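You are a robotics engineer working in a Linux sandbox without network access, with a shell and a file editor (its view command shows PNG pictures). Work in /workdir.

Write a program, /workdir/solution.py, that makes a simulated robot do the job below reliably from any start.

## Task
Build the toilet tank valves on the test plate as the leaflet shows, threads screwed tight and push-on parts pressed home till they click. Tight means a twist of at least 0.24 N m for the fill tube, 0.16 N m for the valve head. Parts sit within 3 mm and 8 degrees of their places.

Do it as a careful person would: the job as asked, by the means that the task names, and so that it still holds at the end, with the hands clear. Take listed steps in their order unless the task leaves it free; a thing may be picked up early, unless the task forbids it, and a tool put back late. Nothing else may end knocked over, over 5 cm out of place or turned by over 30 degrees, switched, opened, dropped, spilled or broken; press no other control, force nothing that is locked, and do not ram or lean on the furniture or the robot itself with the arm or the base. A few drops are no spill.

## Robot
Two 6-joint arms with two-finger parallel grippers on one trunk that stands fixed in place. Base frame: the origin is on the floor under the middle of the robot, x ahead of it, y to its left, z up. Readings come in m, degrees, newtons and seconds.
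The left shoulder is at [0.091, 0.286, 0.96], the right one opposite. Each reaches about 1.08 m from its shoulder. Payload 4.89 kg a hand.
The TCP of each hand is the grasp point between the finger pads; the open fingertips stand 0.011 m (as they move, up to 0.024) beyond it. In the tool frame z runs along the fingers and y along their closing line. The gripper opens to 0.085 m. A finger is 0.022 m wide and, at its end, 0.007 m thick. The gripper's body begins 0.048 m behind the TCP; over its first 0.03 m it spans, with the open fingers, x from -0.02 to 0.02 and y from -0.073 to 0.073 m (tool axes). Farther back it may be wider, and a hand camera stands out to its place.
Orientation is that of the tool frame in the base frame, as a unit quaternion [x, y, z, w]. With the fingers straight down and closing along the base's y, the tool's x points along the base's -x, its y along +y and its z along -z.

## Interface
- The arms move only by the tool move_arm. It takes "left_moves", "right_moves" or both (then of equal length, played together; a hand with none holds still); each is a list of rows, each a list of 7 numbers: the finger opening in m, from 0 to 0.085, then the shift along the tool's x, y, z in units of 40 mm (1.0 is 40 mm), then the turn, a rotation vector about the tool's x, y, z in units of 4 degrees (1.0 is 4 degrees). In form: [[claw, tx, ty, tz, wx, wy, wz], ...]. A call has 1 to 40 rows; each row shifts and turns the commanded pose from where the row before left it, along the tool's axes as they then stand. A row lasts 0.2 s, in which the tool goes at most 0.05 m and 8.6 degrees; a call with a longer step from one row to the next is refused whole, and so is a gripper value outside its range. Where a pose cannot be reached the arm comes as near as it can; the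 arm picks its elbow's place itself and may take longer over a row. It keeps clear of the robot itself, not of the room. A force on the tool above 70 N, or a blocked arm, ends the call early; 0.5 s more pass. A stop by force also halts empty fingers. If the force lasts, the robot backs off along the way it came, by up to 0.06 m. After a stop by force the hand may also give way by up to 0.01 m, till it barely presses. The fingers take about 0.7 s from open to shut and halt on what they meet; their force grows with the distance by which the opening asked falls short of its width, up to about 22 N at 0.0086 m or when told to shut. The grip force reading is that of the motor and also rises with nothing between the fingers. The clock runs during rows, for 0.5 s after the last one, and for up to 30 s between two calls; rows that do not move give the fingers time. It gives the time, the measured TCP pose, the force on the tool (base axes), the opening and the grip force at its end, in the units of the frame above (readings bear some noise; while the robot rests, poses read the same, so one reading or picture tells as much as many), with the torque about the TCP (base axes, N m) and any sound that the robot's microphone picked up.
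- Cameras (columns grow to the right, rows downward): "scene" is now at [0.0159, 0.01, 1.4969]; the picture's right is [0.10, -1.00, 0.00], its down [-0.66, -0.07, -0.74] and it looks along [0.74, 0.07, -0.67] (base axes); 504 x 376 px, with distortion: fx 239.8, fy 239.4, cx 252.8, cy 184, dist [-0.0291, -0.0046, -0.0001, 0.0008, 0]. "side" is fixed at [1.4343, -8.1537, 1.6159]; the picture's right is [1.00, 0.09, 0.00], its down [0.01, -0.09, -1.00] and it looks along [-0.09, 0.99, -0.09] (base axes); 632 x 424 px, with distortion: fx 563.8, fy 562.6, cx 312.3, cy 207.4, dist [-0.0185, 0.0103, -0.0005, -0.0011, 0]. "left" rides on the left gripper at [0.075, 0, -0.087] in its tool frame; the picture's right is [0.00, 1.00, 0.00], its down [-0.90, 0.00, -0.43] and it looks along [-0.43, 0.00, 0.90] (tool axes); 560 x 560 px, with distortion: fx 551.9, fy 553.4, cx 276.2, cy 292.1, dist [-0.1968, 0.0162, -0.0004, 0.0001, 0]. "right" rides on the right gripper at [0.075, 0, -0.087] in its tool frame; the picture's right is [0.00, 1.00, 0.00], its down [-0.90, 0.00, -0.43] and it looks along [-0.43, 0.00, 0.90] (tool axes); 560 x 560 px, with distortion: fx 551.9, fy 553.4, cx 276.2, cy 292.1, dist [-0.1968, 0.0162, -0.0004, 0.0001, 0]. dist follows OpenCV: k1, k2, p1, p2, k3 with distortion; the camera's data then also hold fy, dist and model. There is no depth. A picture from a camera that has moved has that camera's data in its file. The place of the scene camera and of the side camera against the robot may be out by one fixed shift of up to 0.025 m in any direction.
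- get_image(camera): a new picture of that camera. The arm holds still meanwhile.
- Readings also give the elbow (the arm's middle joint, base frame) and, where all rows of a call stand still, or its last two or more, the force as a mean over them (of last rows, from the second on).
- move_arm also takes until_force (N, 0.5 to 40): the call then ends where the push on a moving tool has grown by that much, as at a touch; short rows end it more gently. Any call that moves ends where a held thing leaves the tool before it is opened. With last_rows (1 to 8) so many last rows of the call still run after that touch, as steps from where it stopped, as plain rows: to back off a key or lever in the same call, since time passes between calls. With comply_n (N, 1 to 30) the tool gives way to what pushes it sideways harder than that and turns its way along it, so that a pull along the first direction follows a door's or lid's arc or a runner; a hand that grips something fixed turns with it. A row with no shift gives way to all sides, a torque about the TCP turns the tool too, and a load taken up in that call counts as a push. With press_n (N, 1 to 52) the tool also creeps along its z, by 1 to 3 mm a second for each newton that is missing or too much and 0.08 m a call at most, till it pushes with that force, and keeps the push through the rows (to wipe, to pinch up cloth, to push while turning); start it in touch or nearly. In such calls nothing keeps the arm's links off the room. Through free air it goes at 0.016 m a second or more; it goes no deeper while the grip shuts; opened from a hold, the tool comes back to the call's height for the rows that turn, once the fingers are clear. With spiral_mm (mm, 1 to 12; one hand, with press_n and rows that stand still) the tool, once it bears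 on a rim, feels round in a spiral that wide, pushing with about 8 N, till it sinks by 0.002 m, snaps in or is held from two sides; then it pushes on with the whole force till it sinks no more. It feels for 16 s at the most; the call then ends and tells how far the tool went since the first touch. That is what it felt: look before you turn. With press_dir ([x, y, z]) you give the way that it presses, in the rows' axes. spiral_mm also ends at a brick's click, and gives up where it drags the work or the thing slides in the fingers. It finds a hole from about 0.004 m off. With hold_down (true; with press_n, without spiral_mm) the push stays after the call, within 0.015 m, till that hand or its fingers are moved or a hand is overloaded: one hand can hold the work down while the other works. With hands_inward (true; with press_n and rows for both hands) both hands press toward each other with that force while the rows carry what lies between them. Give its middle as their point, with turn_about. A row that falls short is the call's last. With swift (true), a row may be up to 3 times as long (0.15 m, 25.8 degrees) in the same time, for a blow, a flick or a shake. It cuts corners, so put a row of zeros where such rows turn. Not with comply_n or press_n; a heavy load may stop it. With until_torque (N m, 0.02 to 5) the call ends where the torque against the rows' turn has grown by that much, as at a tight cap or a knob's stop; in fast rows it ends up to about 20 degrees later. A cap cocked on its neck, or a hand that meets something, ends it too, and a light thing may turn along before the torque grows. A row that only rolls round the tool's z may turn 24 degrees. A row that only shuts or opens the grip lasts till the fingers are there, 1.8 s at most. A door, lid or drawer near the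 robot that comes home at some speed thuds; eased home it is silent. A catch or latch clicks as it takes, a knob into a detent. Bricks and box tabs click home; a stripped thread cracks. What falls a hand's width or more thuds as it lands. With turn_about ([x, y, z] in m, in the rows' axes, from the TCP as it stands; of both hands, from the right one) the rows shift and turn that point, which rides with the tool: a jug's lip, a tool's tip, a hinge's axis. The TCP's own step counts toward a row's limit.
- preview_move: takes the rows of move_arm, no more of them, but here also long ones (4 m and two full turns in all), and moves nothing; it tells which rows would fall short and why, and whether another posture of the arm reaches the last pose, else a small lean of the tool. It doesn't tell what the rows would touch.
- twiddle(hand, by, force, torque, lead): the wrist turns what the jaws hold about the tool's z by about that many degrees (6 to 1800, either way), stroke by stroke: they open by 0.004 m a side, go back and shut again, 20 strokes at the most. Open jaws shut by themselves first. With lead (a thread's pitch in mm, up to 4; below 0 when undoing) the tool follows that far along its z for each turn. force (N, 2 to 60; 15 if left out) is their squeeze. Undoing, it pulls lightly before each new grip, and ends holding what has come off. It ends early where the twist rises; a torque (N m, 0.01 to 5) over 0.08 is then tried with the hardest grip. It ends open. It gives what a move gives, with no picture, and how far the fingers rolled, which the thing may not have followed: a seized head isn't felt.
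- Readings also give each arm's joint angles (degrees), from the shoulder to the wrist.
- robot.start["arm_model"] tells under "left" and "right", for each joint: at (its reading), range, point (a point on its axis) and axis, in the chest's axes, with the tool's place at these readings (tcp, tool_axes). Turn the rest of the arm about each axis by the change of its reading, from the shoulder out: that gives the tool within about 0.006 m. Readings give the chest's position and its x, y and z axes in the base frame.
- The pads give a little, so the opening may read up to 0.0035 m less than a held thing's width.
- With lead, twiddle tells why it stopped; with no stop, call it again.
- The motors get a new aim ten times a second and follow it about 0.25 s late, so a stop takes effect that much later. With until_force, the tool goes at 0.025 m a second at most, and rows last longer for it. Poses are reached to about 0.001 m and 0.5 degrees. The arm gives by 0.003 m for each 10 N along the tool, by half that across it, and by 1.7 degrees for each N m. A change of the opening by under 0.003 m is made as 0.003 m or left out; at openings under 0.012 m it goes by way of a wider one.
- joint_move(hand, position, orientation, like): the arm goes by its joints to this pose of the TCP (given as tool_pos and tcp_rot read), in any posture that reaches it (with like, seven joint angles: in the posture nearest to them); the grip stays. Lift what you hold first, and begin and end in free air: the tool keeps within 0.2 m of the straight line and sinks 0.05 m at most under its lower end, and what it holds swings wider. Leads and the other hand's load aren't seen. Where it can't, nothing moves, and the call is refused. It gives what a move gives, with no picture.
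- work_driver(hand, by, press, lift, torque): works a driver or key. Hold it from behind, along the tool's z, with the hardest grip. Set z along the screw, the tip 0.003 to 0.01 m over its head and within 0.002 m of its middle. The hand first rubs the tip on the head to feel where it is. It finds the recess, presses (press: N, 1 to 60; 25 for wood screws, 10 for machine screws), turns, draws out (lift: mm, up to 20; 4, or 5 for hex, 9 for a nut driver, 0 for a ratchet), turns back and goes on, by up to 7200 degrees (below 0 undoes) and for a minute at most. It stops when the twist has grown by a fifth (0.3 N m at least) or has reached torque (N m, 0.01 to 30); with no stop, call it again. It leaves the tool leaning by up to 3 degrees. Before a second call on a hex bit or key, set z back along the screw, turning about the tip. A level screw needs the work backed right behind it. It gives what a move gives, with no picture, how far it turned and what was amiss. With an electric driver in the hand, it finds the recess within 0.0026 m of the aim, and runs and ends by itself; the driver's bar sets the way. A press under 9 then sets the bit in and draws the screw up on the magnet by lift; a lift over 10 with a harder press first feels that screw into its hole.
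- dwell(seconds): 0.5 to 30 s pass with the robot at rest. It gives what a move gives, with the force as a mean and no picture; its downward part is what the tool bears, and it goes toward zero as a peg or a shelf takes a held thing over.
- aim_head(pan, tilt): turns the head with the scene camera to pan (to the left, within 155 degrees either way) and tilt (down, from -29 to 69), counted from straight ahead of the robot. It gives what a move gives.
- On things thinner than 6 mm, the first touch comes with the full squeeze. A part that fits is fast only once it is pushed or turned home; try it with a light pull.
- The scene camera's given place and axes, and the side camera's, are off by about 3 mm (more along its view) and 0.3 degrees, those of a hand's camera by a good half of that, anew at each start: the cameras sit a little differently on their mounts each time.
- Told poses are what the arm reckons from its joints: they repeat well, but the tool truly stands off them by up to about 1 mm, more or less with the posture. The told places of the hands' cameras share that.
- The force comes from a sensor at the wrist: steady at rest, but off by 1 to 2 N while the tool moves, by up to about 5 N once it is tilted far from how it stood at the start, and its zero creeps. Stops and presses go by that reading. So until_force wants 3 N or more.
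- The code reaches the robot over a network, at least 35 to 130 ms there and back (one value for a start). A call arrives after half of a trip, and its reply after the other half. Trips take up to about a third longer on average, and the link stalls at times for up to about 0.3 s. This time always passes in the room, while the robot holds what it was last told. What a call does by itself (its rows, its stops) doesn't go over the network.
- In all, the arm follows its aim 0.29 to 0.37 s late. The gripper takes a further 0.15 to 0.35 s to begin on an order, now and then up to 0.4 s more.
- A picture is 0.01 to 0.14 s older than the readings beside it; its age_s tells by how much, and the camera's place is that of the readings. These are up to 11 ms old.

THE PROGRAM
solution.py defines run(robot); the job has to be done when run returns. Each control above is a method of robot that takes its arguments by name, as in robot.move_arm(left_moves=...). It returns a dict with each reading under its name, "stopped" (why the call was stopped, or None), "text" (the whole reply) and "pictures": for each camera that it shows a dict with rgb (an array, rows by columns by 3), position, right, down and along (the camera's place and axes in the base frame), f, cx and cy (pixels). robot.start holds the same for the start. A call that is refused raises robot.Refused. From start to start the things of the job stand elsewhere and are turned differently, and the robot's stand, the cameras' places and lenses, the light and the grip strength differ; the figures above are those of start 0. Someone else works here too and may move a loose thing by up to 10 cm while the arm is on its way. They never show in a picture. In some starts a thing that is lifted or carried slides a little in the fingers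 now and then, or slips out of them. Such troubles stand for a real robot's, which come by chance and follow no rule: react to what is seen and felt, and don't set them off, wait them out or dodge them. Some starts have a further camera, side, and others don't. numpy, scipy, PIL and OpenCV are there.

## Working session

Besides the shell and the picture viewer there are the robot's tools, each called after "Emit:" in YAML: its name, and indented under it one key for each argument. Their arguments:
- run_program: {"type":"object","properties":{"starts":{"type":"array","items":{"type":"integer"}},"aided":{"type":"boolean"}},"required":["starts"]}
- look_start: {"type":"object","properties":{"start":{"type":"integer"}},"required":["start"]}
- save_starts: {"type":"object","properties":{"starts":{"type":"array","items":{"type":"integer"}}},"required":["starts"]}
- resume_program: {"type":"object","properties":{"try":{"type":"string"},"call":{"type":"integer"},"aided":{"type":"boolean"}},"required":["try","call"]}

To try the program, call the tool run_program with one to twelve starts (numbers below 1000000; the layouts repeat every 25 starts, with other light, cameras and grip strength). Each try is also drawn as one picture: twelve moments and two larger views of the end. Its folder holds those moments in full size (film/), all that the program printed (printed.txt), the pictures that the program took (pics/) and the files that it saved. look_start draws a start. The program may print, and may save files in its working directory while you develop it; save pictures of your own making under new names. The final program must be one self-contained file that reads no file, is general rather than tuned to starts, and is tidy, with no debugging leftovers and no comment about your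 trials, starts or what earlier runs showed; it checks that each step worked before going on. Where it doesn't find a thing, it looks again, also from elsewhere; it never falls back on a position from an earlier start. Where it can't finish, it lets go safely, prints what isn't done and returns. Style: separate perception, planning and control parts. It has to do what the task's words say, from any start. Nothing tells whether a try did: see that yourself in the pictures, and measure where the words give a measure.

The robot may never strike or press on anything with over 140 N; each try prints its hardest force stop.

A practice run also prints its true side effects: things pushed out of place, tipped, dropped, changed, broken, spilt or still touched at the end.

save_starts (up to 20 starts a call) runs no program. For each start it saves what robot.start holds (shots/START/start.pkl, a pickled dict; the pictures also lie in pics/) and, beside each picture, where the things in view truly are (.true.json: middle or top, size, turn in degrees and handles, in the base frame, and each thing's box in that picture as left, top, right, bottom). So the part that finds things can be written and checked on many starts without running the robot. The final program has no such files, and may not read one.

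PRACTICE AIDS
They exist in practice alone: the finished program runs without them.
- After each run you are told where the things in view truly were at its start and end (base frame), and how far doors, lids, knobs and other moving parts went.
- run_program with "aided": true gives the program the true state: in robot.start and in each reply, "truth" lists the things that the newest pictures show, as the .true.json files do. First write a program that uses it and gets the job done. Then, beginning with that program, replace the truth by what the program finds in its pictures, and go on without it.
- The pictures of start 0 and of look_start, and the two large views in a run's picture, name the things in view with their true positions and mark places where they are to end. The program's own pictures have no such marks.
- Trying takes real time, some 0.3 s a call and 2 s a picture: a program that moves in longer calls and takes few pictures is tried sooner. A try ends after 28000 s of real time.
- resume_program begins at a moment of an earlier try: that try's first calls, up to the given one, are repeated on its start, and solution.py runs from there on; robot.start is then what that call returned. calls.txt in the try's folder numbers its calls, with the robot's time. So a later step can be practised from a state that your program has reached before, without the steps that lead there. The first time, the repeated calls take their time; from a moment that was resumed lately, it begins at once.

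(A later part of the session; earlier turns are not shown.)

```bash
cd /workdir && sed -n 1,340p src/20_perception.py
```

```text
# ======================================================================================
# Perception
# ======================================================================================

# Ranges of hue (degrees), saturation and brightness; the last says whether the bench's teal is ruled out.
COLOURS = {"red": ((-10, 12), (0.45, 1), (0.10, 1), False),
           "orange": ((16, 50), (0.45, 1), (0.12, 1), False),
           "yellow": ((40, 64), (0.35, 1), (0.12, 1), False),
           "green": ((100, 135), (0.40, 1), (0.06, 1), False),
           "blue": ((208, 232), (0.35, 1), (0.08, 1), False),
           "cream": ((25, 75), (0.10, 0.50), (0.25, 1), False),
           "white": ((-180, 180), (0, 0.22), (0.42, 1), True),
           "grey": ((-180, 180), (0, 0.30), (0.12, 0.90), True),
           "black": ((-180, 180), (0, 1), (0, 0.55), True),
           "not teal": ((-180, 180), (0, 1), (0, 1), True)}
SEEN = 0.42                 # a part counts as seen from this score on
CLEAR = 0.65                # and as beyond doubt from this one
FAINT = 0.30                # below this one it is not where it was thought to be
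HUNCH = 0.20                # and below this one a place is not worth a closer look
# How far a fit expects a part to be off sideways, in height, and in tilt (radians).
STANDING = (0.005, 1e-6, 1e-6)
LEANING = (0.005, 0.002, 0.05)
SEATED = (0.001, 0.004, 0.01)
ASKEW = (0.005, 0.008, 0.25)


@dataclass
class Sighting:
    pose: Pose
    score: float


class View:
    """A picture of a hand camera, with the fingers masked out.

    `mount` is the camera's true place in the frame of its told place.
    """

    def __init__(self, picture, tool, opening, mount=None):
        u, _, vt = np.linalg.svd(np.array([picture[key] for key in ("right", "down", "along")], float).T)
        self.told = Frame(np.array(picture["position"], float), u @ vt)
        self.focal = np.array([picture["f"], picture.get("fy", picture["f"])])
        self.centre = np.array([picture["cx"], picture["cy"]])
        self.distortion = np.array(picture.get("dist", np.zeros(5)), float)
        self.rgb = np.asarray(picture["rgb"])
        self.picture, self.tool, self.opening, self.mount = picture, tool, opening, mount
        self.camera = self.told if mount is None else self.told.compose(mount)
        self._reduced, self._tints = {}, {}

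    def reduced(self, distance):
        """This view with pixels of about a millimetre at a distance."""
        steps = max(round(2 * np.log2(0.0009 * self.focal[0] / distance)), 0)
        if steps and steps not in self._reduced:
            rgb = cv2.resize(self.rgb, None, fx=0.5 ** (steps / 2), fy=0.5 ** (steps / 2), interpolation=cv2.INTER_AREA)
            (f, fy), (cx, cy) = self.focal * 0.5 ** (steps / 2), (self.centre + 0.5) * 0.5 ** (steps / 2) - 0.5
            self._reduced[steps] = View(dict(self.picture, rgb=rgb, f=f, fy=fy, cx=cx, cy=cy),
                                        self.tool, self.opening, self.mount)
        return self._reduced.get(steps, self)

    def project(self, points, camera=None):
        """Pixels of points, as complex numbers; far off the picture for what the lens can't show."""
        local = (camera or self.camera).inner(points)
        depth = np.maximum(local[..., 2], 1e-4)
        x, y = local[..., 0] / depth, local[..., 1] / depth
        k1, k2, p1, p2, k3 = self.distortion
        rr = x * x + y * y
        stretch = 1 + rr * (k1 + rr * (k2 + rr * k3))
        u = (x * stretch + 2 * p1 * x * y + p2 * (rr + 2 * x * x)) * self.focal[0] + self.centre[0]
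        v = (y * stretch + 2 * p2 * x * y + p1 * (rr + 2 * y * y)) * self.focal[1] + self.centre[1]
        return np.where(rr < 1.2, u + 1j * v, -1e3)

    def read(self, image, pixels):
        """An image's values at the nearest pixels."""
        rows, columns = image.shape[:2]
        return image[np.clip(pixels.imag + 0.5, 0, rows - 1).astype(int),
                     np.clip(pixels.real + 0.5, 0, columns - 1).astype(int)]

    @cached_property
    def free(self):
        """Where neither the picture's border nor a finger is."""
        mask = np.zeros(self.rgb.shape[:2], np.uint8)
        mask[3:-3, 3:-3] = 1
        end = fingertip(self.opening)
        for sign in (-1, 1):
            for half, out, back in ((0.012, (-0.001, 0.009), (-0.001, 0.04)), (0.009, (0, 0.016), (0.004, 0.04)),
                                    (0.015, (0.004, 0.04), (0.027, 0.05)), (0.020, (0.004, 0.06), (0.04, 0.06))):
                x, y, z = np.meshgrid((-half, half), sign * (self.opening / 2 + np.linspace(*out, 4)),
                                      end - np.linspace(*back, 4))
                pixels = self.project(self.tool.outer(np.stack([x, y, z], -1).reshape(-1, 3)))
                corners = np.array([(p.real, p.imag) for p in pixels if p != -1e3], np.int32)
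                if len(corners):
                    cv2.fillConvexPoly(mask, cv2.convexHull(corners), 0)
        return mask.astype(bool)

    def sees(self, points):
        return self.read(self.free, self.project(points))

    @cached_property
    def rays(self):
        """Lines of sight through every third free pixel."""
        pixels = 3.0 * np.argwhere(self.free[::3, ::3])[:, None, ::-1]
        lens = np.array([[self.focal[0], 0, self.centre[0]], [0, self.focal[1], self.centre[1]], [0, 0, 1]])
        flat = cv2.undistortPoints(pixels, lens, self.distortion)[:, 0]
        return unit(np.pad(flat, ((0, 0), (0, 1)), constant_values=1) @ self.camera.axes.T)

    def ground(self, height):
        """The points at a height that the rays meet."""
        rays = self.rays[self.rays[:, 2] < -0.3]
        return self.camera.origin + rays * (height - self.camera.origin[2]) / rays[:, 2:]

    def tint(self, colour):
        """For each pixel, how well it matches a colour (0 to 1)."""
        if colour not in self._tints:
            rgb = cv2.blur(self.rgb.astype(np.float32), (3, 3)) / 255
            hue, saturation, brightness = cv2.split(cv2.cvtColor(rgb, cv2.COLOR_RGB2HSV))
            hues, saturations, brightnesses, not_teal = COLOURS[colour]
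            hue = (hue - np.mean(hues) + 180) % 360 + np.mean(hues) - 180
            match = np.float32(1)
            for image, (low, high), fade in ((hue, hues, 10), (saturation, saturations, 0.15),
                                             (brightness, brightnesses, 0.15)):
                match = match * np.clip(1 + np.minimum(image - low, high - image) / fade, 0, 1)
            if not_teal:
                teal = (rgb[..., 1] - rgb[..., 0]) / (rgb[..., 1] + 0.06)
                match = match * np.clip((0.17 - teal) / 0.08, 0, 1)
            if colour == "black":       # it looks grey only in full sun, so the darker the likelier
                match = match * np.interp(brightness, (0.14, 0.26), (1, 0.62))
            self._tints[colour] = match * self.free
        return self._tints[colour]

    @cached_property
    def tones(self):
        """The smoothed picture on a nearly logarithmic scale, on which shade does not weaken edges."""
        return np.log(cv2.GaussianBlur(self.rgb.astype(np.float32), (0, 0), 1.0) + 24)

    @cached_property
    def edges(self):
        """For each pixel the direction across the nearest edge, doubled, and up to 1 long."""
        across, down = (cv2.Sobel(self.tones, -1, *order, scale=1 / 8) for order in ((1, 0), (0, 1)))
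        cosine, sine, power = (cv2.GaussianBlur(image.sum(-1), (0, 0), 1.3) for image in
                               (across ** 2 - down ** 2, 2 * across * down, across ** 2 + down ** 2))
        return (cosine + 1j * sine) / (power + 0.03 ** 2) * self.free

    @cached_property
    def printed(self):
        """For each pixel, how much it looks like paper with thin dark lines on it (0 to 1)."""
        ink = cv2.morphologyEx(self.tones.mean(-1), cv2.MORPH_BLACKHAT, np.ones((5, 5)))
        paper = cv2.morphologyEx(self.tint("not teal"), cv2.MORPH_OPEN, np.ones((5, 5)))
        return np.clip(cv2.blur(np.clip(ink / 0.1, 0, 1) * paper, (17, 17)) / 0.1, 0, 1) * paper

    def nearest_edges(self, pixels, normals, reach):
        """How far along its normal each pixel lies from the likeliest edge, and how clear that is (0 to 1)."""
        steps = np.arange(-np.ceil(2 * reach) - 3, np.ceil(2 * reach) + 4) / 2
        spots = pixels[:, None] + normals[:, None] * steps
        tones = sum(cv2.remap(self.tones, (spots + aside * normals[:, None]).real.astype(np.float32),
                              (spots + aside * normals[:, None]).imag.astype(np.float32), cv2.INTER_LINEAR)
                    for aside in (-1.5j, 0, 1.5j)) / 3
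        slope = np.linalg.norm(tones[:, 2:] - tones[:, :-2], axis=-1)
        slope = (slope[:, :-2] + 2 * slope[:, 1:-1] + slope[:, 2:]) / 4
        before, here, after, steps = slope[:, :-2], slope[:, 1:-1], slope[:, 2:], steps[3:-3]
        agreement = (self.read(self.edges, spots[:, 3:-3]) * np.conj(normals[:, None]) ** 2).real
        clarity = np.clip(1.5 * agreement, 0, 1) * (here > before) * (here >= after)
        pick = (np.arange(len(pixels)), (clarity * np.sqrt(here) * np.exp(-(steps / reach) ** 2)).argmax(1))
        bend = np.minimum(before[pick] + after[pick] - 2 * here[pick], -1e-9)
        return steps[pick[1]] + np.clip((before[pick] - after[pick]) / (4 * bend), -0.5, 0.5), clarity[pick]


@lru_cache(maxsize=None)
def cross_section(solid):
    """The inside of a solid, by height and radius in tenths of a millimetre."""
    image = np.zeros((int(solid.height * 1e4) + 5, int(solid.radius * 1e4) + 5), np.uint8)
    cv2.fillPoly(image, [np.round(solid.corners * 1e4).astype(np.int32) + (0, 2)], 1)
    return cv2.erode(image, np.ones((5, 5), np.uint8)).astype(bool)


def hidden(solid, points, eye):
    """Which points the solid hides from an eye, all in a frame at its base with z along its axis."""
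    rays = unit(eye - points)
    span = np.minimum(2.1 * solid.radius / np.maximum(np.hypot(rays[:, 0], rays[:, 1]), 1e-6),
                      solid.height / np.maximum(abs(rays[:, 2]), 1e-6))
    middle = np.maximum(((solid.height / 2 * UP - points) * rays).sum(-1) - span, 0)
    way = points[:, None] + rays[:, None] * (middle[:, None] + span[:, None] * np.linspace(0, 1.42, 40) ** 2)[..., None]
    image = cross_section(solid)
    rows = np.clip(way[..., 2] * 1e4 + 2.5, 0, image.shape[0] - 1).astype(int)
    columns = np.minimum(np.hypot(way[..., 0], way[..., 1]) * 1e4 + 0.5, image.shape[1] - 1).astype(int)
    return image[rows, columns].any(1)


def outline(solid, out, up):
    """The edges that an eye at (out, 0, up) sees on a solid: points, their tangents, and points of its skin."""
    points, tangents, skin = [], [], []
    circles = list(zip(solid.corners, np.roll(solid.normals, 1, 0), solid.normals))
    for (r, h), first, second in circles + [(mark, None, None) for mark in solid.marks]:
        spokes = level(np.linspace(0, 360, int(r / 0.0004), endpoint=False))
        sight = np.stack([out * spokes[:, 0] - r, np.full(len(spokes), up - h)], -1)
        if first is None:
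            shown = sight[:, 0] > 0.2 * out
        else:
            bend = first[0] * second[1] - first[1] * second[0]
            shown = (bend > 0) & (((sight @ first > 0) != (sight @ second > 0)) | (sight @ first > 0) & (bend > 0.9))
        points.append(r * spokes[shown] + h * UP)
        tangents.append(np.cross(UP, spokes[shown]))
    for (r, h), side, (outward, upward) in zip(solid.corners, solid.sides, solid.normals):
        length = np.linalg.norm(side)
        rings = np.array([r, h]) + side * ((np.arange(int(length / 0.003)) + 0.5) / max(int(length / 0.003), 1))[:, None]
        grazing = (outward * r - upward * (up - h)) / max(outward * out, 1e-9)
        if outward > 0 and abs(grazing) < 1:
            for spoke in level(np.degrees(np.arccos(grazing)) * np.array([-1, 1])):
                points.append(rings[:, :1] * spoke + rings[:, 1:] * UP)
                tangents.append(np.tile((side[0] * spoke + side[1] * UP) / length, (len(rings), 1)))
        for radius, height in rings[len(rings) % 3 // 2::3] if outward >= 0 else ():
            spokes = level(np.linspace(0, 360, 1 + int(radius / 0.001), endpoint=False))
            facing = outward * (out * spokes[:, 0] - radius) + upward * (up - height)
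            skin.append(radius * spokes[facing > 0.3 * np.hypot(out, up - height)] + height * UP)
    points, tangents, skin = (np.concatenate(rows) for rows in (points, tangents, skin))
    eye = np.array([out, 0.0, up])
    shown = ~hidden(solid, points, eye)
    return points[shown], tangents[shown], skin[~hidden(solid, skin, eye)]


def facing_axes(axes, towards):
    """Frames' axes with z along the given ones and x pointing as nearly as can be in a direction."""
    y = unit(np.cross(axes, towards + (1e-7, 2e-7, 0)))
    return np.stack([np.cross(y, axes), y, axes], -1)


def seen_outline(view, solid, pose, camera=None):
    """The outline of a solid at a pose in a view, in the base frame."""
    eye = (camera or view.camera).origin
    frame = Frame(pose.base, facing_axes(pose.axis, eye - pose.base))
    points, tangents, skin = outline(solid, *frame.inner(eye)[::2])
    return frame.outer(points), tangents @ frame.axes.T, frame.outer(skin)


def align(scene, spread, reaches=(0.003, 0.002, 0.001, 0.0006, 0.0006), cover=()):
    """Fits outlines to pictures; gives the best parameters and the share of the outlines that then lie on edges.

    scene(parameters) lists (view, camera, solid, pose). The parameters start at 0 and are expected within
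    `spread` of it. Edges are sought within `reaches`, a step each. `cover` lists (solid, pose) in the way.
    """
    spread = np.asarray(spread, float)
    values, support = np.zeros(len(spread)), 0.0
    for reach in reaches:
        nudged = [scene(values + 1e-3 * spread * (np.arange(len(spread)) == i)) for i in range(len(spread))]
        slopes, misses, weights, hits, directions = [], [], [], [], []
        for k, (view, camera, solid, pose) in enumerate(scene(values)):
            points, tangents, _ = seen_outline(view, solid, pose, camera)
            pixels = view.project(points, camera)
            shown = view.read(view.free, pixels) & ~covered(points, camera.origin, cover)
            if shown.sum() < 6:
                continue
            points, pixels = points[shown], pixels[shown]
            along = view.project(points + 1e-4 * tangents[shown], camera) - pixels
            normals = 1j * along / np.maximum(abs(along), 1e-9)
            scale = view.focal[0] / np.linalg.norm(pose.at(solid.height / 2) - camera.origin)
            miss, clarity = view.nearest_edges(pixels, normals, max(reach * scale, 1.5))
            moved = []
            for _, other_camera, _, other in (items[k] for items in nudged):
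                shifted = other.base + (points - pose.base) @ turn_between(pose.axis, other.axis).T
                moved.append(((view.project(shifted, other_camera) - pixels) * np.conj(normals)).real / 1e-3)
            slopes.append(np.array(moved).T / scale)
            misses.append(miss / scale)
            weights.append(clarity)
            hits.append(clarity * (abs(miss) < max(0.0006 * scale, 1.3)))
            directions.append(normals)
        if not slopes:
            return values, 0.0
        slopes, misses, weights = (np.concatenate(rows) for rows in (slopes, misses, weights))
        support = np.average(np.concatenate(hits), weights=np.concatenate([rarity(rows) for rows in directions]))
        step = np.zeros(len(spread))
        for tolerance in (reach, reach / 2, reach / 3, reach / 3):
            trust = weights / (1 + ((misses - slopes @ step) / tolerance) ** 2) / 0.0012 ** 2
            step = np.linalg.solve(slopes.T @ (slopes * trust[:, None]) + np.eye(len(spread)),
                                   slopes.T @ (trust * misses) - values / spread)
        values = values + step * spread
    return values, support


def rarity(normals):
    """Weights that count the edges of a crowded direction for less, so that one straight line proves little."""
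    spokes = np.exp(1j * np.radians(np.arange(0, 180, 10)))
    likeness = (normals[:, None] * np.conj(spokes)).real ** 16
    return ((likeness @ likeness.mean(0)) / likeness.sum(1) + 1e-6) ** -POWER

POWER=0.5
def covered(points, eye, cover):
    """Which points lie behind any of the (solid, pose) in `cover`."""
    behind, rays = np.zeros(len(points), bool), unit(points - eye)
    for solid, pose in cover:
        near = np.linalg.norm(np.cross(rays, pose.at(solid.height / 2) - eye), axis=1) < solid.reach
        if near.any():
            frame = Frame(pose.base, facing_axes(pose.axis, eye - pose.base))
            behind[near] |= hidden(solid, frame.inner(points[near]), frame.inner(eye))
    return behind


@lru_cache(maxsize=None)
def template(solid, angle, distance):
    """The outline of a solid from a rounded angle off its axis (tens of degrees) and distance (log scale)."""
    angle, distance = np.radians(np.clip(10 * angle, 3, 177)), np.exp(distance / 2)
    return outline(solid, distance * np.sin(angle), solid.height / 2 + distance * np.cos(angle))


def rate(view, solid, colour, middles, axes, edge_count, skin_count):
    """Rough scores for many poses of a solid at once, from that many points of its edges and of its skin."""
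    def some(rows, count):
        return rows[((np.arange(count) + 0.5) * len(rows) / count).astype(int)]

    sights = view.camera.origin - middles
    frames, distances = facing_axes(axes, sights), np.linalg.norm(sights, axis=1)
    angles = np.degrees(np.arccos(np.clip((sights * axes).sum(1) / distances, -1, 1)))
    keys = np.round(angles / 10) + 1j * np.round(2 * np.log(distances))
    scores = np.ones(len(middles))
    for key in np.unique(keys):
        points, tangents, skin = template(solid, key.real, key.imag)
        like = keys == key

        def pixels(local):
            return view.project(middles[like, None] + (local - solid.height / 2 * UP) @ frames[like].swapaxes(1, 2))

        if edge_count:
            at = pixels(some(points, edge_count))
            along = pixels(some(points + 1e-4 * tangents, edge_count)) - at
            scores[like] *= -(view.read(view.edges, at) * np.conj(along) / (along + 1e-12)).real.mean(1)
        if colour is not None and len(skin):
            scores[like] *= view.read(view.tint(colour), pixels(some(skin, skin_count))).mean(1)
    return scores


def likeliest(view, solid, colour, middles, axes, count):
    """The best few of many poses, each well apart from the others; the field is narrowed in rounds."""
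    for edge_count, skin_count, keep in ((0, 3, 1.0), (8, 3, 3000), (60, 20, 3000)):
        scores = np.concatenate([rate(view, solid, colour, middles[i:i + 50000], axes[i:i + 50000], edge_count,
                                      skin_count) for i in range(0, len(middles) + 1, 50000)])
        order = np.argsort(-scores)[:keep] if edge_count else np.flatnonzero(scores > 0.4)
        middles, axes, scores = middles[order], axes[order], scores[order]
    found = []
    while len(found) < count and len(scores) and scores[0] > 0.12:
        found.append(Sighting(Pose(middles[0] - solid.height / 2 * axes[0], axes[0]), scores[0]))
        apart = (np.linalg.norm(middles - middles[0], axis=1) > 0.012) | (axes @ axes[0] < 0.9)
        middles, axes, scores = middles[apart], axes[apart], scores[apart]
```

```bash
cd /workdir && sed -n 341,660p src/20_perception.py
```

```text
    return found


def refine(part, pose, views, cover=(), freedom=None):
    """A part's pose, fitted to views, with its score; by default the part rests on what it stands or lies on."""
    sideways, vertical, tilt = freedom or (STANDING if abs(pose.axis[2]) > 0.999 else LEANING)
    middle, hinges = part.middle(pose), facing_axes(pose.axis, UP)[:, :2]

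    def posed(values):
        axis = rotation(hinges @ values[3:]) @ pose.axis
        return Pose(middle + values[:3] - part.height / 2 * axis, axis)

    values, support = align(lambda values: [(view, view.camera, part.solid, posed(values)) for view in views],
                            (sideways, sideways, vertical, tilt, tilt), cover=cover)
    return Sighting(posed(values), support * coloured(part, posed(values), views, cover))


def coloured(part, pose, views, cover=()):
    """The share of a part's skin that has its colour in views; small if little of it is in sight."""
    matches, total = [np.zeros(0)], 0
    for view in views:
        skin = seen_outline(view, part.solid, pose)[2]
        shown = skin[view.sees(skin) & ~covered(skin, view.camera.origin, cover)]
        matches.append(view.read(view.tint(part.colour), view.project(shown)))
        total = max(total, len(skin))
    matches = np.concatenate(matches)
    return min(matches.sum() / max(0.8 * len(matches), 0.4 * total, 1), 1.0)


def glimpses(part, view, floor, tilt, inside):
    """Rough sightings of a part that rests on a level at a tilt; `inside` tells which places may be."""
    height, long = floor + part.solid.clearance(tilt), part.height > 2 * part.radius
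    axes = tilted(tilt, 4 if long else 12)
    if view.camera.origin[2] < height + 0.05:
        return []
    small = view.reduced((view.camera.origin[2] - height) / max(-view.camera.axes[2, 2], 0.5))
    middles = small.ground(height)
    if long and len(axes) > 1:
        middles = middles[small.read(small.tint(part.colour), small.project(middles)) > 0.5]
    middles = middles[inside(middles)]
    edge_on = abs(unit(middles - view.camera.origin) @ axes.T) < 0.35
    where, how = np.nonzero(~(edge_on & (part.height < 1.4 * part.radius)))     # a disc would then match any stripe
    return likeliest(small, part.solid, part.colour, middles[where], axes[how], 2)


def find_plate(view):
    """The plate's frame and its score: first its big round seat, at any height, then the other stations."""
    seat, best = STATION_SOLID["flush"], (None, 0.0)
    rough = []
    for depth in 0.18 * 1.08 ** np.arange(18):
        small = view.reduced(depth)
        middles = small.ground(view.camera.origin[2] - depth)
        rough += likeliest(small, seat, None, middles, np.tile(UP, (len(middles), 1)), 2)
    for sighting in sorted(rough, key=lambda sighting: -sighting.score)[:5]:
        values, _ = align(lambda values: [(view, view.camera, seat, Pose(sighting.pose.base + values))], [0.02] * 3)
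        centre, headings = sighting.pose.base + values, np.arange(0.0, 360, 1.5)
        scores = sum(rate(view.reduced(0.25), solid, None,
                          centre + solid.height / 2 * UP + level(headings + 90) * (STATION_Y[name] - STATION_Y["flush"]),
                          np.tile(UP, (len(headings), 1)), 50, 0) for name, solid in STATION_SOLID.items())
        heading = headings[scores.argmax()]
        plate = fixture(centre - STATION_Y["flush"] * level(heading + 90), heading)
        values, _ = align(lambda values: stations_in([view], moved_plate(plate, values)), [0.01] * 3 + [0.05])
        plate = moved_plate(plate, values)
        supports = sorted(align(lambda _: [item], [1e-6], (0.001,))[1] for item in stations_in([view], plate))
        best = max(best, (plate, supports[1]), key=lambda choice: choice[1])
    return best


def moved_plate(plate, values):
    return Frame(plate.origin + values[:3], rotation(values[3] * UP) @ plate.axes)


def stations_in(views, plate, mount=None):
    return [(view, view.camera if mount is None else view.told.compose(mount), solid, World(plate).station(name))
            for view in views for name, solid in STATION_SOLID.items()]


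def calibrate(views, plate):
    """From one camera's views of the bare plate: the plate's frame, that camera's mount, and how well they fit."""
    def mount(values):
        return Frame(values[4:7], rotation(values[7:]))

    values, support = align(lambda values: stations_in(views, moved_plate(plate, values), mount(values)),
                            [0.005] * 3 + [0.03] + [0.002] * 3 + [0.004] * 3,
                            (0.006, 0.004, 0.003, 0.002, 0.001, 0.0006, 0.0006))
    return moved_plate(plate, values), mount(values), support


def leaflet_face(frames, across, up):
    """Points of the leaflet's face, for rows of its frame's origin and heading."""
    lean = np.radians(LEAFLET_LEAN)
    back = level(frames[:, 3]) * np.sin(lean) + UP * np.cos(lean)
    return frames[:, None, :3] + across[:, None] * level(frames[:, 3] + 90)[:, None] + up[:, None] * back[:, None]


def find_leaflet(views, plate):
    """The leaflet's frame, if it is seen: its borders are edges with paper inside them and the bench outside."""
    half = LEAFLET_SIZE[0] / 2
    border = np.concatenate([np.linspace(-half, half, 14)[1:-1], np.repeat([-half, half], 3)
                             + 1j * np.tile([0.02, 0.05, 0.08], 2)])
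    inwards = np.concatenate([np.full(12, 1j), np.repeat([1, -1], 3)])

    def scores(places):
        frames = np.column_stack([plate.outer(places[:, :3]), places[:, 3] + heading_of(plate.axes[:, 0])])
        total = 0
        for view in (view.reduced(0.15) for view in views):
            on, inside, outside, along, face = (
                view.project(leaflet_face(frames, spots.real, spots.imag)) for spots in
                (border, border + 0.01 * inwards, border - 0.01 * inwards, border + 1e-4j * inwards, border + 0.05 * inwards))
            edge = -(view.read(view.edges, on) * np.conj(along - on) / (along - on + 1e-12)).real
            merit = 0.5 * edge + view.read(view.printed, inside) - view.read(view.printed, outside) - 0.25
            total = total + ((merit * view.read(view.free, inside) * view.read(view.free, outside)).sum(1)
                             + view.read(view.printed - 0.7 * view.free, face).sum(1))
        return total

    def grid(*ranges):
        return np.stack(np.meshgrid(*ranges), -1).reshape(-1, 4)

    places = grid(np.arange(0.10, 0.45, 0.012), np.arange(-0.5, 0.5, 0.016), -PLATE_HEIGHT, np.arange(-24, 25, 4))
    places = places[np.argsort(-scores(places))[:20]]
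    places = (places[:, None] + grid((-0.006, 0, 0.006), (-0.008, 0, 0.008), 0, (-2, 0, 2))).reshape(-1, 4)
    rated = scores(places)
    best = places[rated.argmax()]
    return fixture(plate.outer(best[:3]), best[3] + heading_of(plate.axes[:, 0])) if rated.max() > 4 else None


def behind_leaflet(points, eye, leaflet):
    """Which points the leaflet hides from an eye."""
    if leaflet is None:
        return np.zeros(len(points), bool)
    face = leaflet.compose(Frame(np.zeros(3), rotation([0, np.radians(LEAFLET_LEAN), 0])))
    points, eye = face.inner(points), face.inner(eye)
    on = eye + (points - eye) * (eye[0] / (eye[0] - points[:, :1] - 1e-9))
    return (points[:, 0] > 0.003) & (abs(on[:, 1]) < LEAFLET_SIZE[0] / 2 + 0.01) & (on[:, 2] < LEAFLET_SIZE[1])


def others(world, part):
    """All round things on the bench but one part, as (solid, pose)."""
    return ([(other.solid, pose) for other, pose in world.poses.items() if other is not part]
            + [(solid, world.station(name)) for name, solid in STATION_SOLID.items()])


def showing(views, part, pose, count=3):
    """The few views that show the most of a part at a pose."""
    def size(view):
        skin = seen_outline(view, part.solid, pose)[2]
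        share = view.sees(skin).mean() if len(skin) else 0.0
        return (share > 0.45) * share / np.linalg.norm(pose.base - view.camera.origin)

    sizes = np.array([size(view) for view in views])
    return [views[i] for i in np.argsort(-sizes)[:count] if sizes[i] > 0]


def judge(part, pose, views, world, freedom=None):
    """A sighting near a pose, with the other things in the way; it counts for less where it would overlap them."""
    cover = others(world, part)
    sighting = refine(part, pose, views, cover, freedom)
    points = part.surface(sighting.pose)
    if not world.on_seat(part, sighting.pose) and (
            any(behind_leaflet(points, view.camera.origin, world.leaflet).mean() > 0.3 for view in views)
            or any(solid.engulfs((points - at.base) @ turn_between(UP, at.axis), 0.004).any() for solid, at in cover)):
        sighting.score *= 0.5
    return sighting


def ranked(part, poses, views, world, freedom=None):
    """Sightings near the first few poses, best first, each from the views that show it."""
    return best_first(judge(part, pose, showing(views, part, pose), world, freedom)
                      for pose in poses[:6]) or [Sighting(None, 0.0)]


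def levels(world):
    """What a part may rest on, bench and plate first: heights, each with a test of which points lie over it."""
    def over_bench(points):
        x, y, _ = world.plate.inner(points).T
        return (x > BENCH_X[0]) & (x < REACH_X) & (y > BENCH_Y[0]) & (y < BENCH_Y[1]) & (world.beside_plate(points) > 0)

    def over_disc(centre, radius):
        return lambda points: np.linalg.norm((points - centre)[:, :2], axis=1) < radius

    built = [(solid, world.station(name)) for name, solid in STATION_SOLID.items()]
    built += [(part.solid, world.place_of(part)) for part in world.fitted]
    return [(world.bench_z, over_bench), (world.plate.origin[2], lambda points: world.beside_plate(points) < 0),
            *((pose.at(height)[2], over_disc(pose.base, radius)) for solid, pose in built for radius, height in solid.tops)]


def search(part, view, world, anyhow=False):
    """Where in a view a loose part may be, best first: as it is laid out, or `anyhow`, as it may have fallen."""
    def propped(points):
        gaps_to = [np.linalg.norm(points - pose.at(solid.height / 2), axis=1) - solid.reach
                   for solid, pose in others(world, part)]
        return np.min([world.beside_plate(points), *gaps_to], 0) < part.solid.reach

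    def resting(tilts, floors, leaning=False):
        rough = [sighting for tilt in tilts for floor, over in floors for sighting in glimpses(
            part, view, floor, tilt, lambda points: (over(points) & (not leaning or propped(points))
                                                     & ~behind_leaflet(points, view.camera.origin, world.leaflet)))]
        return [judge(part, sighting.pose, [view], world, ASKEW if leaning else None)
                for sighting in best_first(rough)[:8]]

    floors = levels(world)
    found = resting([part.solid.tilt(part.laid_out)], [(world.bench_z + RACK_HEIGHT * part.racked, floors[0][1])])
    if anyhow:
        ways = ("upright", "lying") if part.reversible else ("upright", "lying", "inverted")
        found += resting(map(part.solid.tilt, ways), floors)
        if not any(sighting.score > 0.8 for sighting in found):
            tilts = (66, 78, 102, 114) if part.slender else (22, 45, 68, 112, 135, 158)
            found += resting([tilt for tilt in tilts if tilt < 90 or not part.reversible], floors[:2], leaning=True)
    return best_first(found)


def best_first(sightings):
    """Sightings by their scores, without those that repeat a better one."""
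    kept = []
    for sighting in sorted(sightings, key=lambda sighting: -sighting.score):
        if not any(sighting.pose.matches(other.pose, 0.002) for other in kept):
            kept.append(sighting)
    return kept


def poses_of(sightings):
    return [sighting.pose for sighting in sightings]


def chart(views, world):
    """Enters the parts that views show into the world, and gives likely poses of the other ones."""
    candidates = {part: best_first(sighting for view in views for sighting in search(part, view, world))
                  for part in LEAFLET_ORDER}
    hunches = {}
    for part in sorted(candidates, key=lambda part: -max((seen.score for seen in candidates[part]), default=0)):
        found = ranked(part, poses_of(candidates[part]), views, world)
        if found[0].score > SEEN:
            world.poses[part] = found[0].pose
        else:
            hunches[part] = [sighting.pose for sighting in found if sighting.score > HUNCH]
    return hunches


def find_rack(world):
    """The rack's frame, from the two parts that stand on its pegs."""
    if POST in world.poses and OVERFLOW in world.poses:
        post, along = world.poses[POST].base, world.poses[POST].base - world.poses[OVERFLOW].base
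        if abs(np.linalg.norm(along) + PEG_Y[0]) < 0.01:
            return fixture((*post[:2], world.bench_z), heading_of(along) - 90)
    return None


def locate(part, guess, views, world):
    """The best sighting of a loose part in close views: at a guessed pose, or wherever the last view shows it."""
    fallen = part in world.fallen
    best = ranked(part, [guess] + poses_of(search(part, views[-1], world, fallen)), views, world)[0]
    if fallen and not part.reversible:
        best = ranked(part, [best.pose, Pose(best.pose.at(part.height), -best.pose.axis)], views, world)[0]
    if len(views) > 1 and (fallen or best.score < CLEAR):
        askew = ranked(part, [best.pose], views, world, ASKEW)[0]
        if askew.score > best.score + 0.08:
            best = askew
    return best


def notice(view, world):
    """Corrects the places of the loose parts that a view clearly shows to have been moved."""
    for part, pose in list(world.poses.items()):
        if part in world.fitted or part in world.fallen:
            continue
        sighting = ranked(part, [pose], [view], world)[0]
        if sighting.score < CLEAR:
            sighting = next((other for other in search(part, view, world)[:1] if other.score > sighting.score + 0.2),
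                            sighting)
        if sighting.score > CLEAR and 0.003 < part.apart(sighting.pose, pose) < 0.2:
            world.poses[part] = sighting.pose


def seated_pose(part, views, world):
    """The pose of a part on its station, at whatever height it has come to rest, with its score."""
    place = world.place_of(part)
    best = Sighting(place, 0.0)
    for rise in np.arange(0, part.entry - part.home + 0.003, 0.004):
        sighting = refine(part, place.raised(rise), views, others(world, part), SEATED)
        if sighting.score > best.score + 0.05:
            best = sighting
        if best.score > 0.8:
            break
    return best


def held_pose(part, hold, view):
    """A held part's pose in the tool's frame, with its score: near the one it had, or slid from there."""
    tool, pivot = view.tool, np.array([0, 0, fingertip(view.opening) - 0.006])

    def fit(slide, tilt, slack):
        def posed(values):
            turn = rotation([0, values[3] + tilt, 0])
            return Pose(pivot + turn @ (hold.base - pivot) + values[:3] + slide * UP, turn @ hold.axis)

        def camera(values):
            """A squashed part looks as a round one would through a camera that is stretched."""
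            squash = tool.axes @ np.diag(1 + values[4] + np.array([values[5], values[6], 0])) @ tool.axes.T
            middle = tool.outer(posed(values).at(part.height / 2))
            return Frame(middle + np.linalg.solve(squash, view.camera.origin - middle), squash @ view.camera.axes)

        give = 0.03 if part.soft else 1e-6
        values, support = align(lambda values: [(view, camera(values), part.solid, tool.carry(posed(values)))],
                                (0.001, 0.001, slack, 0.015, 0.015, give, give), (0.003, 0.002, 0.001, 0.0006, 0.0004))
        return Sighting(posed(values * (1, 0.3, 1, 1, 1, 1, 1)), support)

    best = fit(0, 0, 0.001)
    if best.score < CLEAR or np.linalg.norm(best.pose.base - hold.base) > 0.002:
        tilts = (0, 0.08, -0.08, 0.16, -0.16) if best.score < SEEN else (0,)
        slid = max((fit(slide, tilt, 0.005) for slide in (0, 0.005, -0.005, 0.01, -0.01) for tilt in tilts),
                   key=lambda sighting: sighting.score - 8 * np.linalg.norm(sighting.pose.base - hold.base))
        if slid.score > best.score - 0.05 and np.linalg.norm(slid.pose.base - hold.base) > 0.0025:
            best = slid
    if best.score < SEEN:
        swung = max((fit(0, tilt, 0.005) for tilt in np.arange(-1.2, 1.21, 0.08)), key=lambda sighting: sighting.score)
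        if swung.score > SEEN + 0.1:
            best = swung
    return best
```

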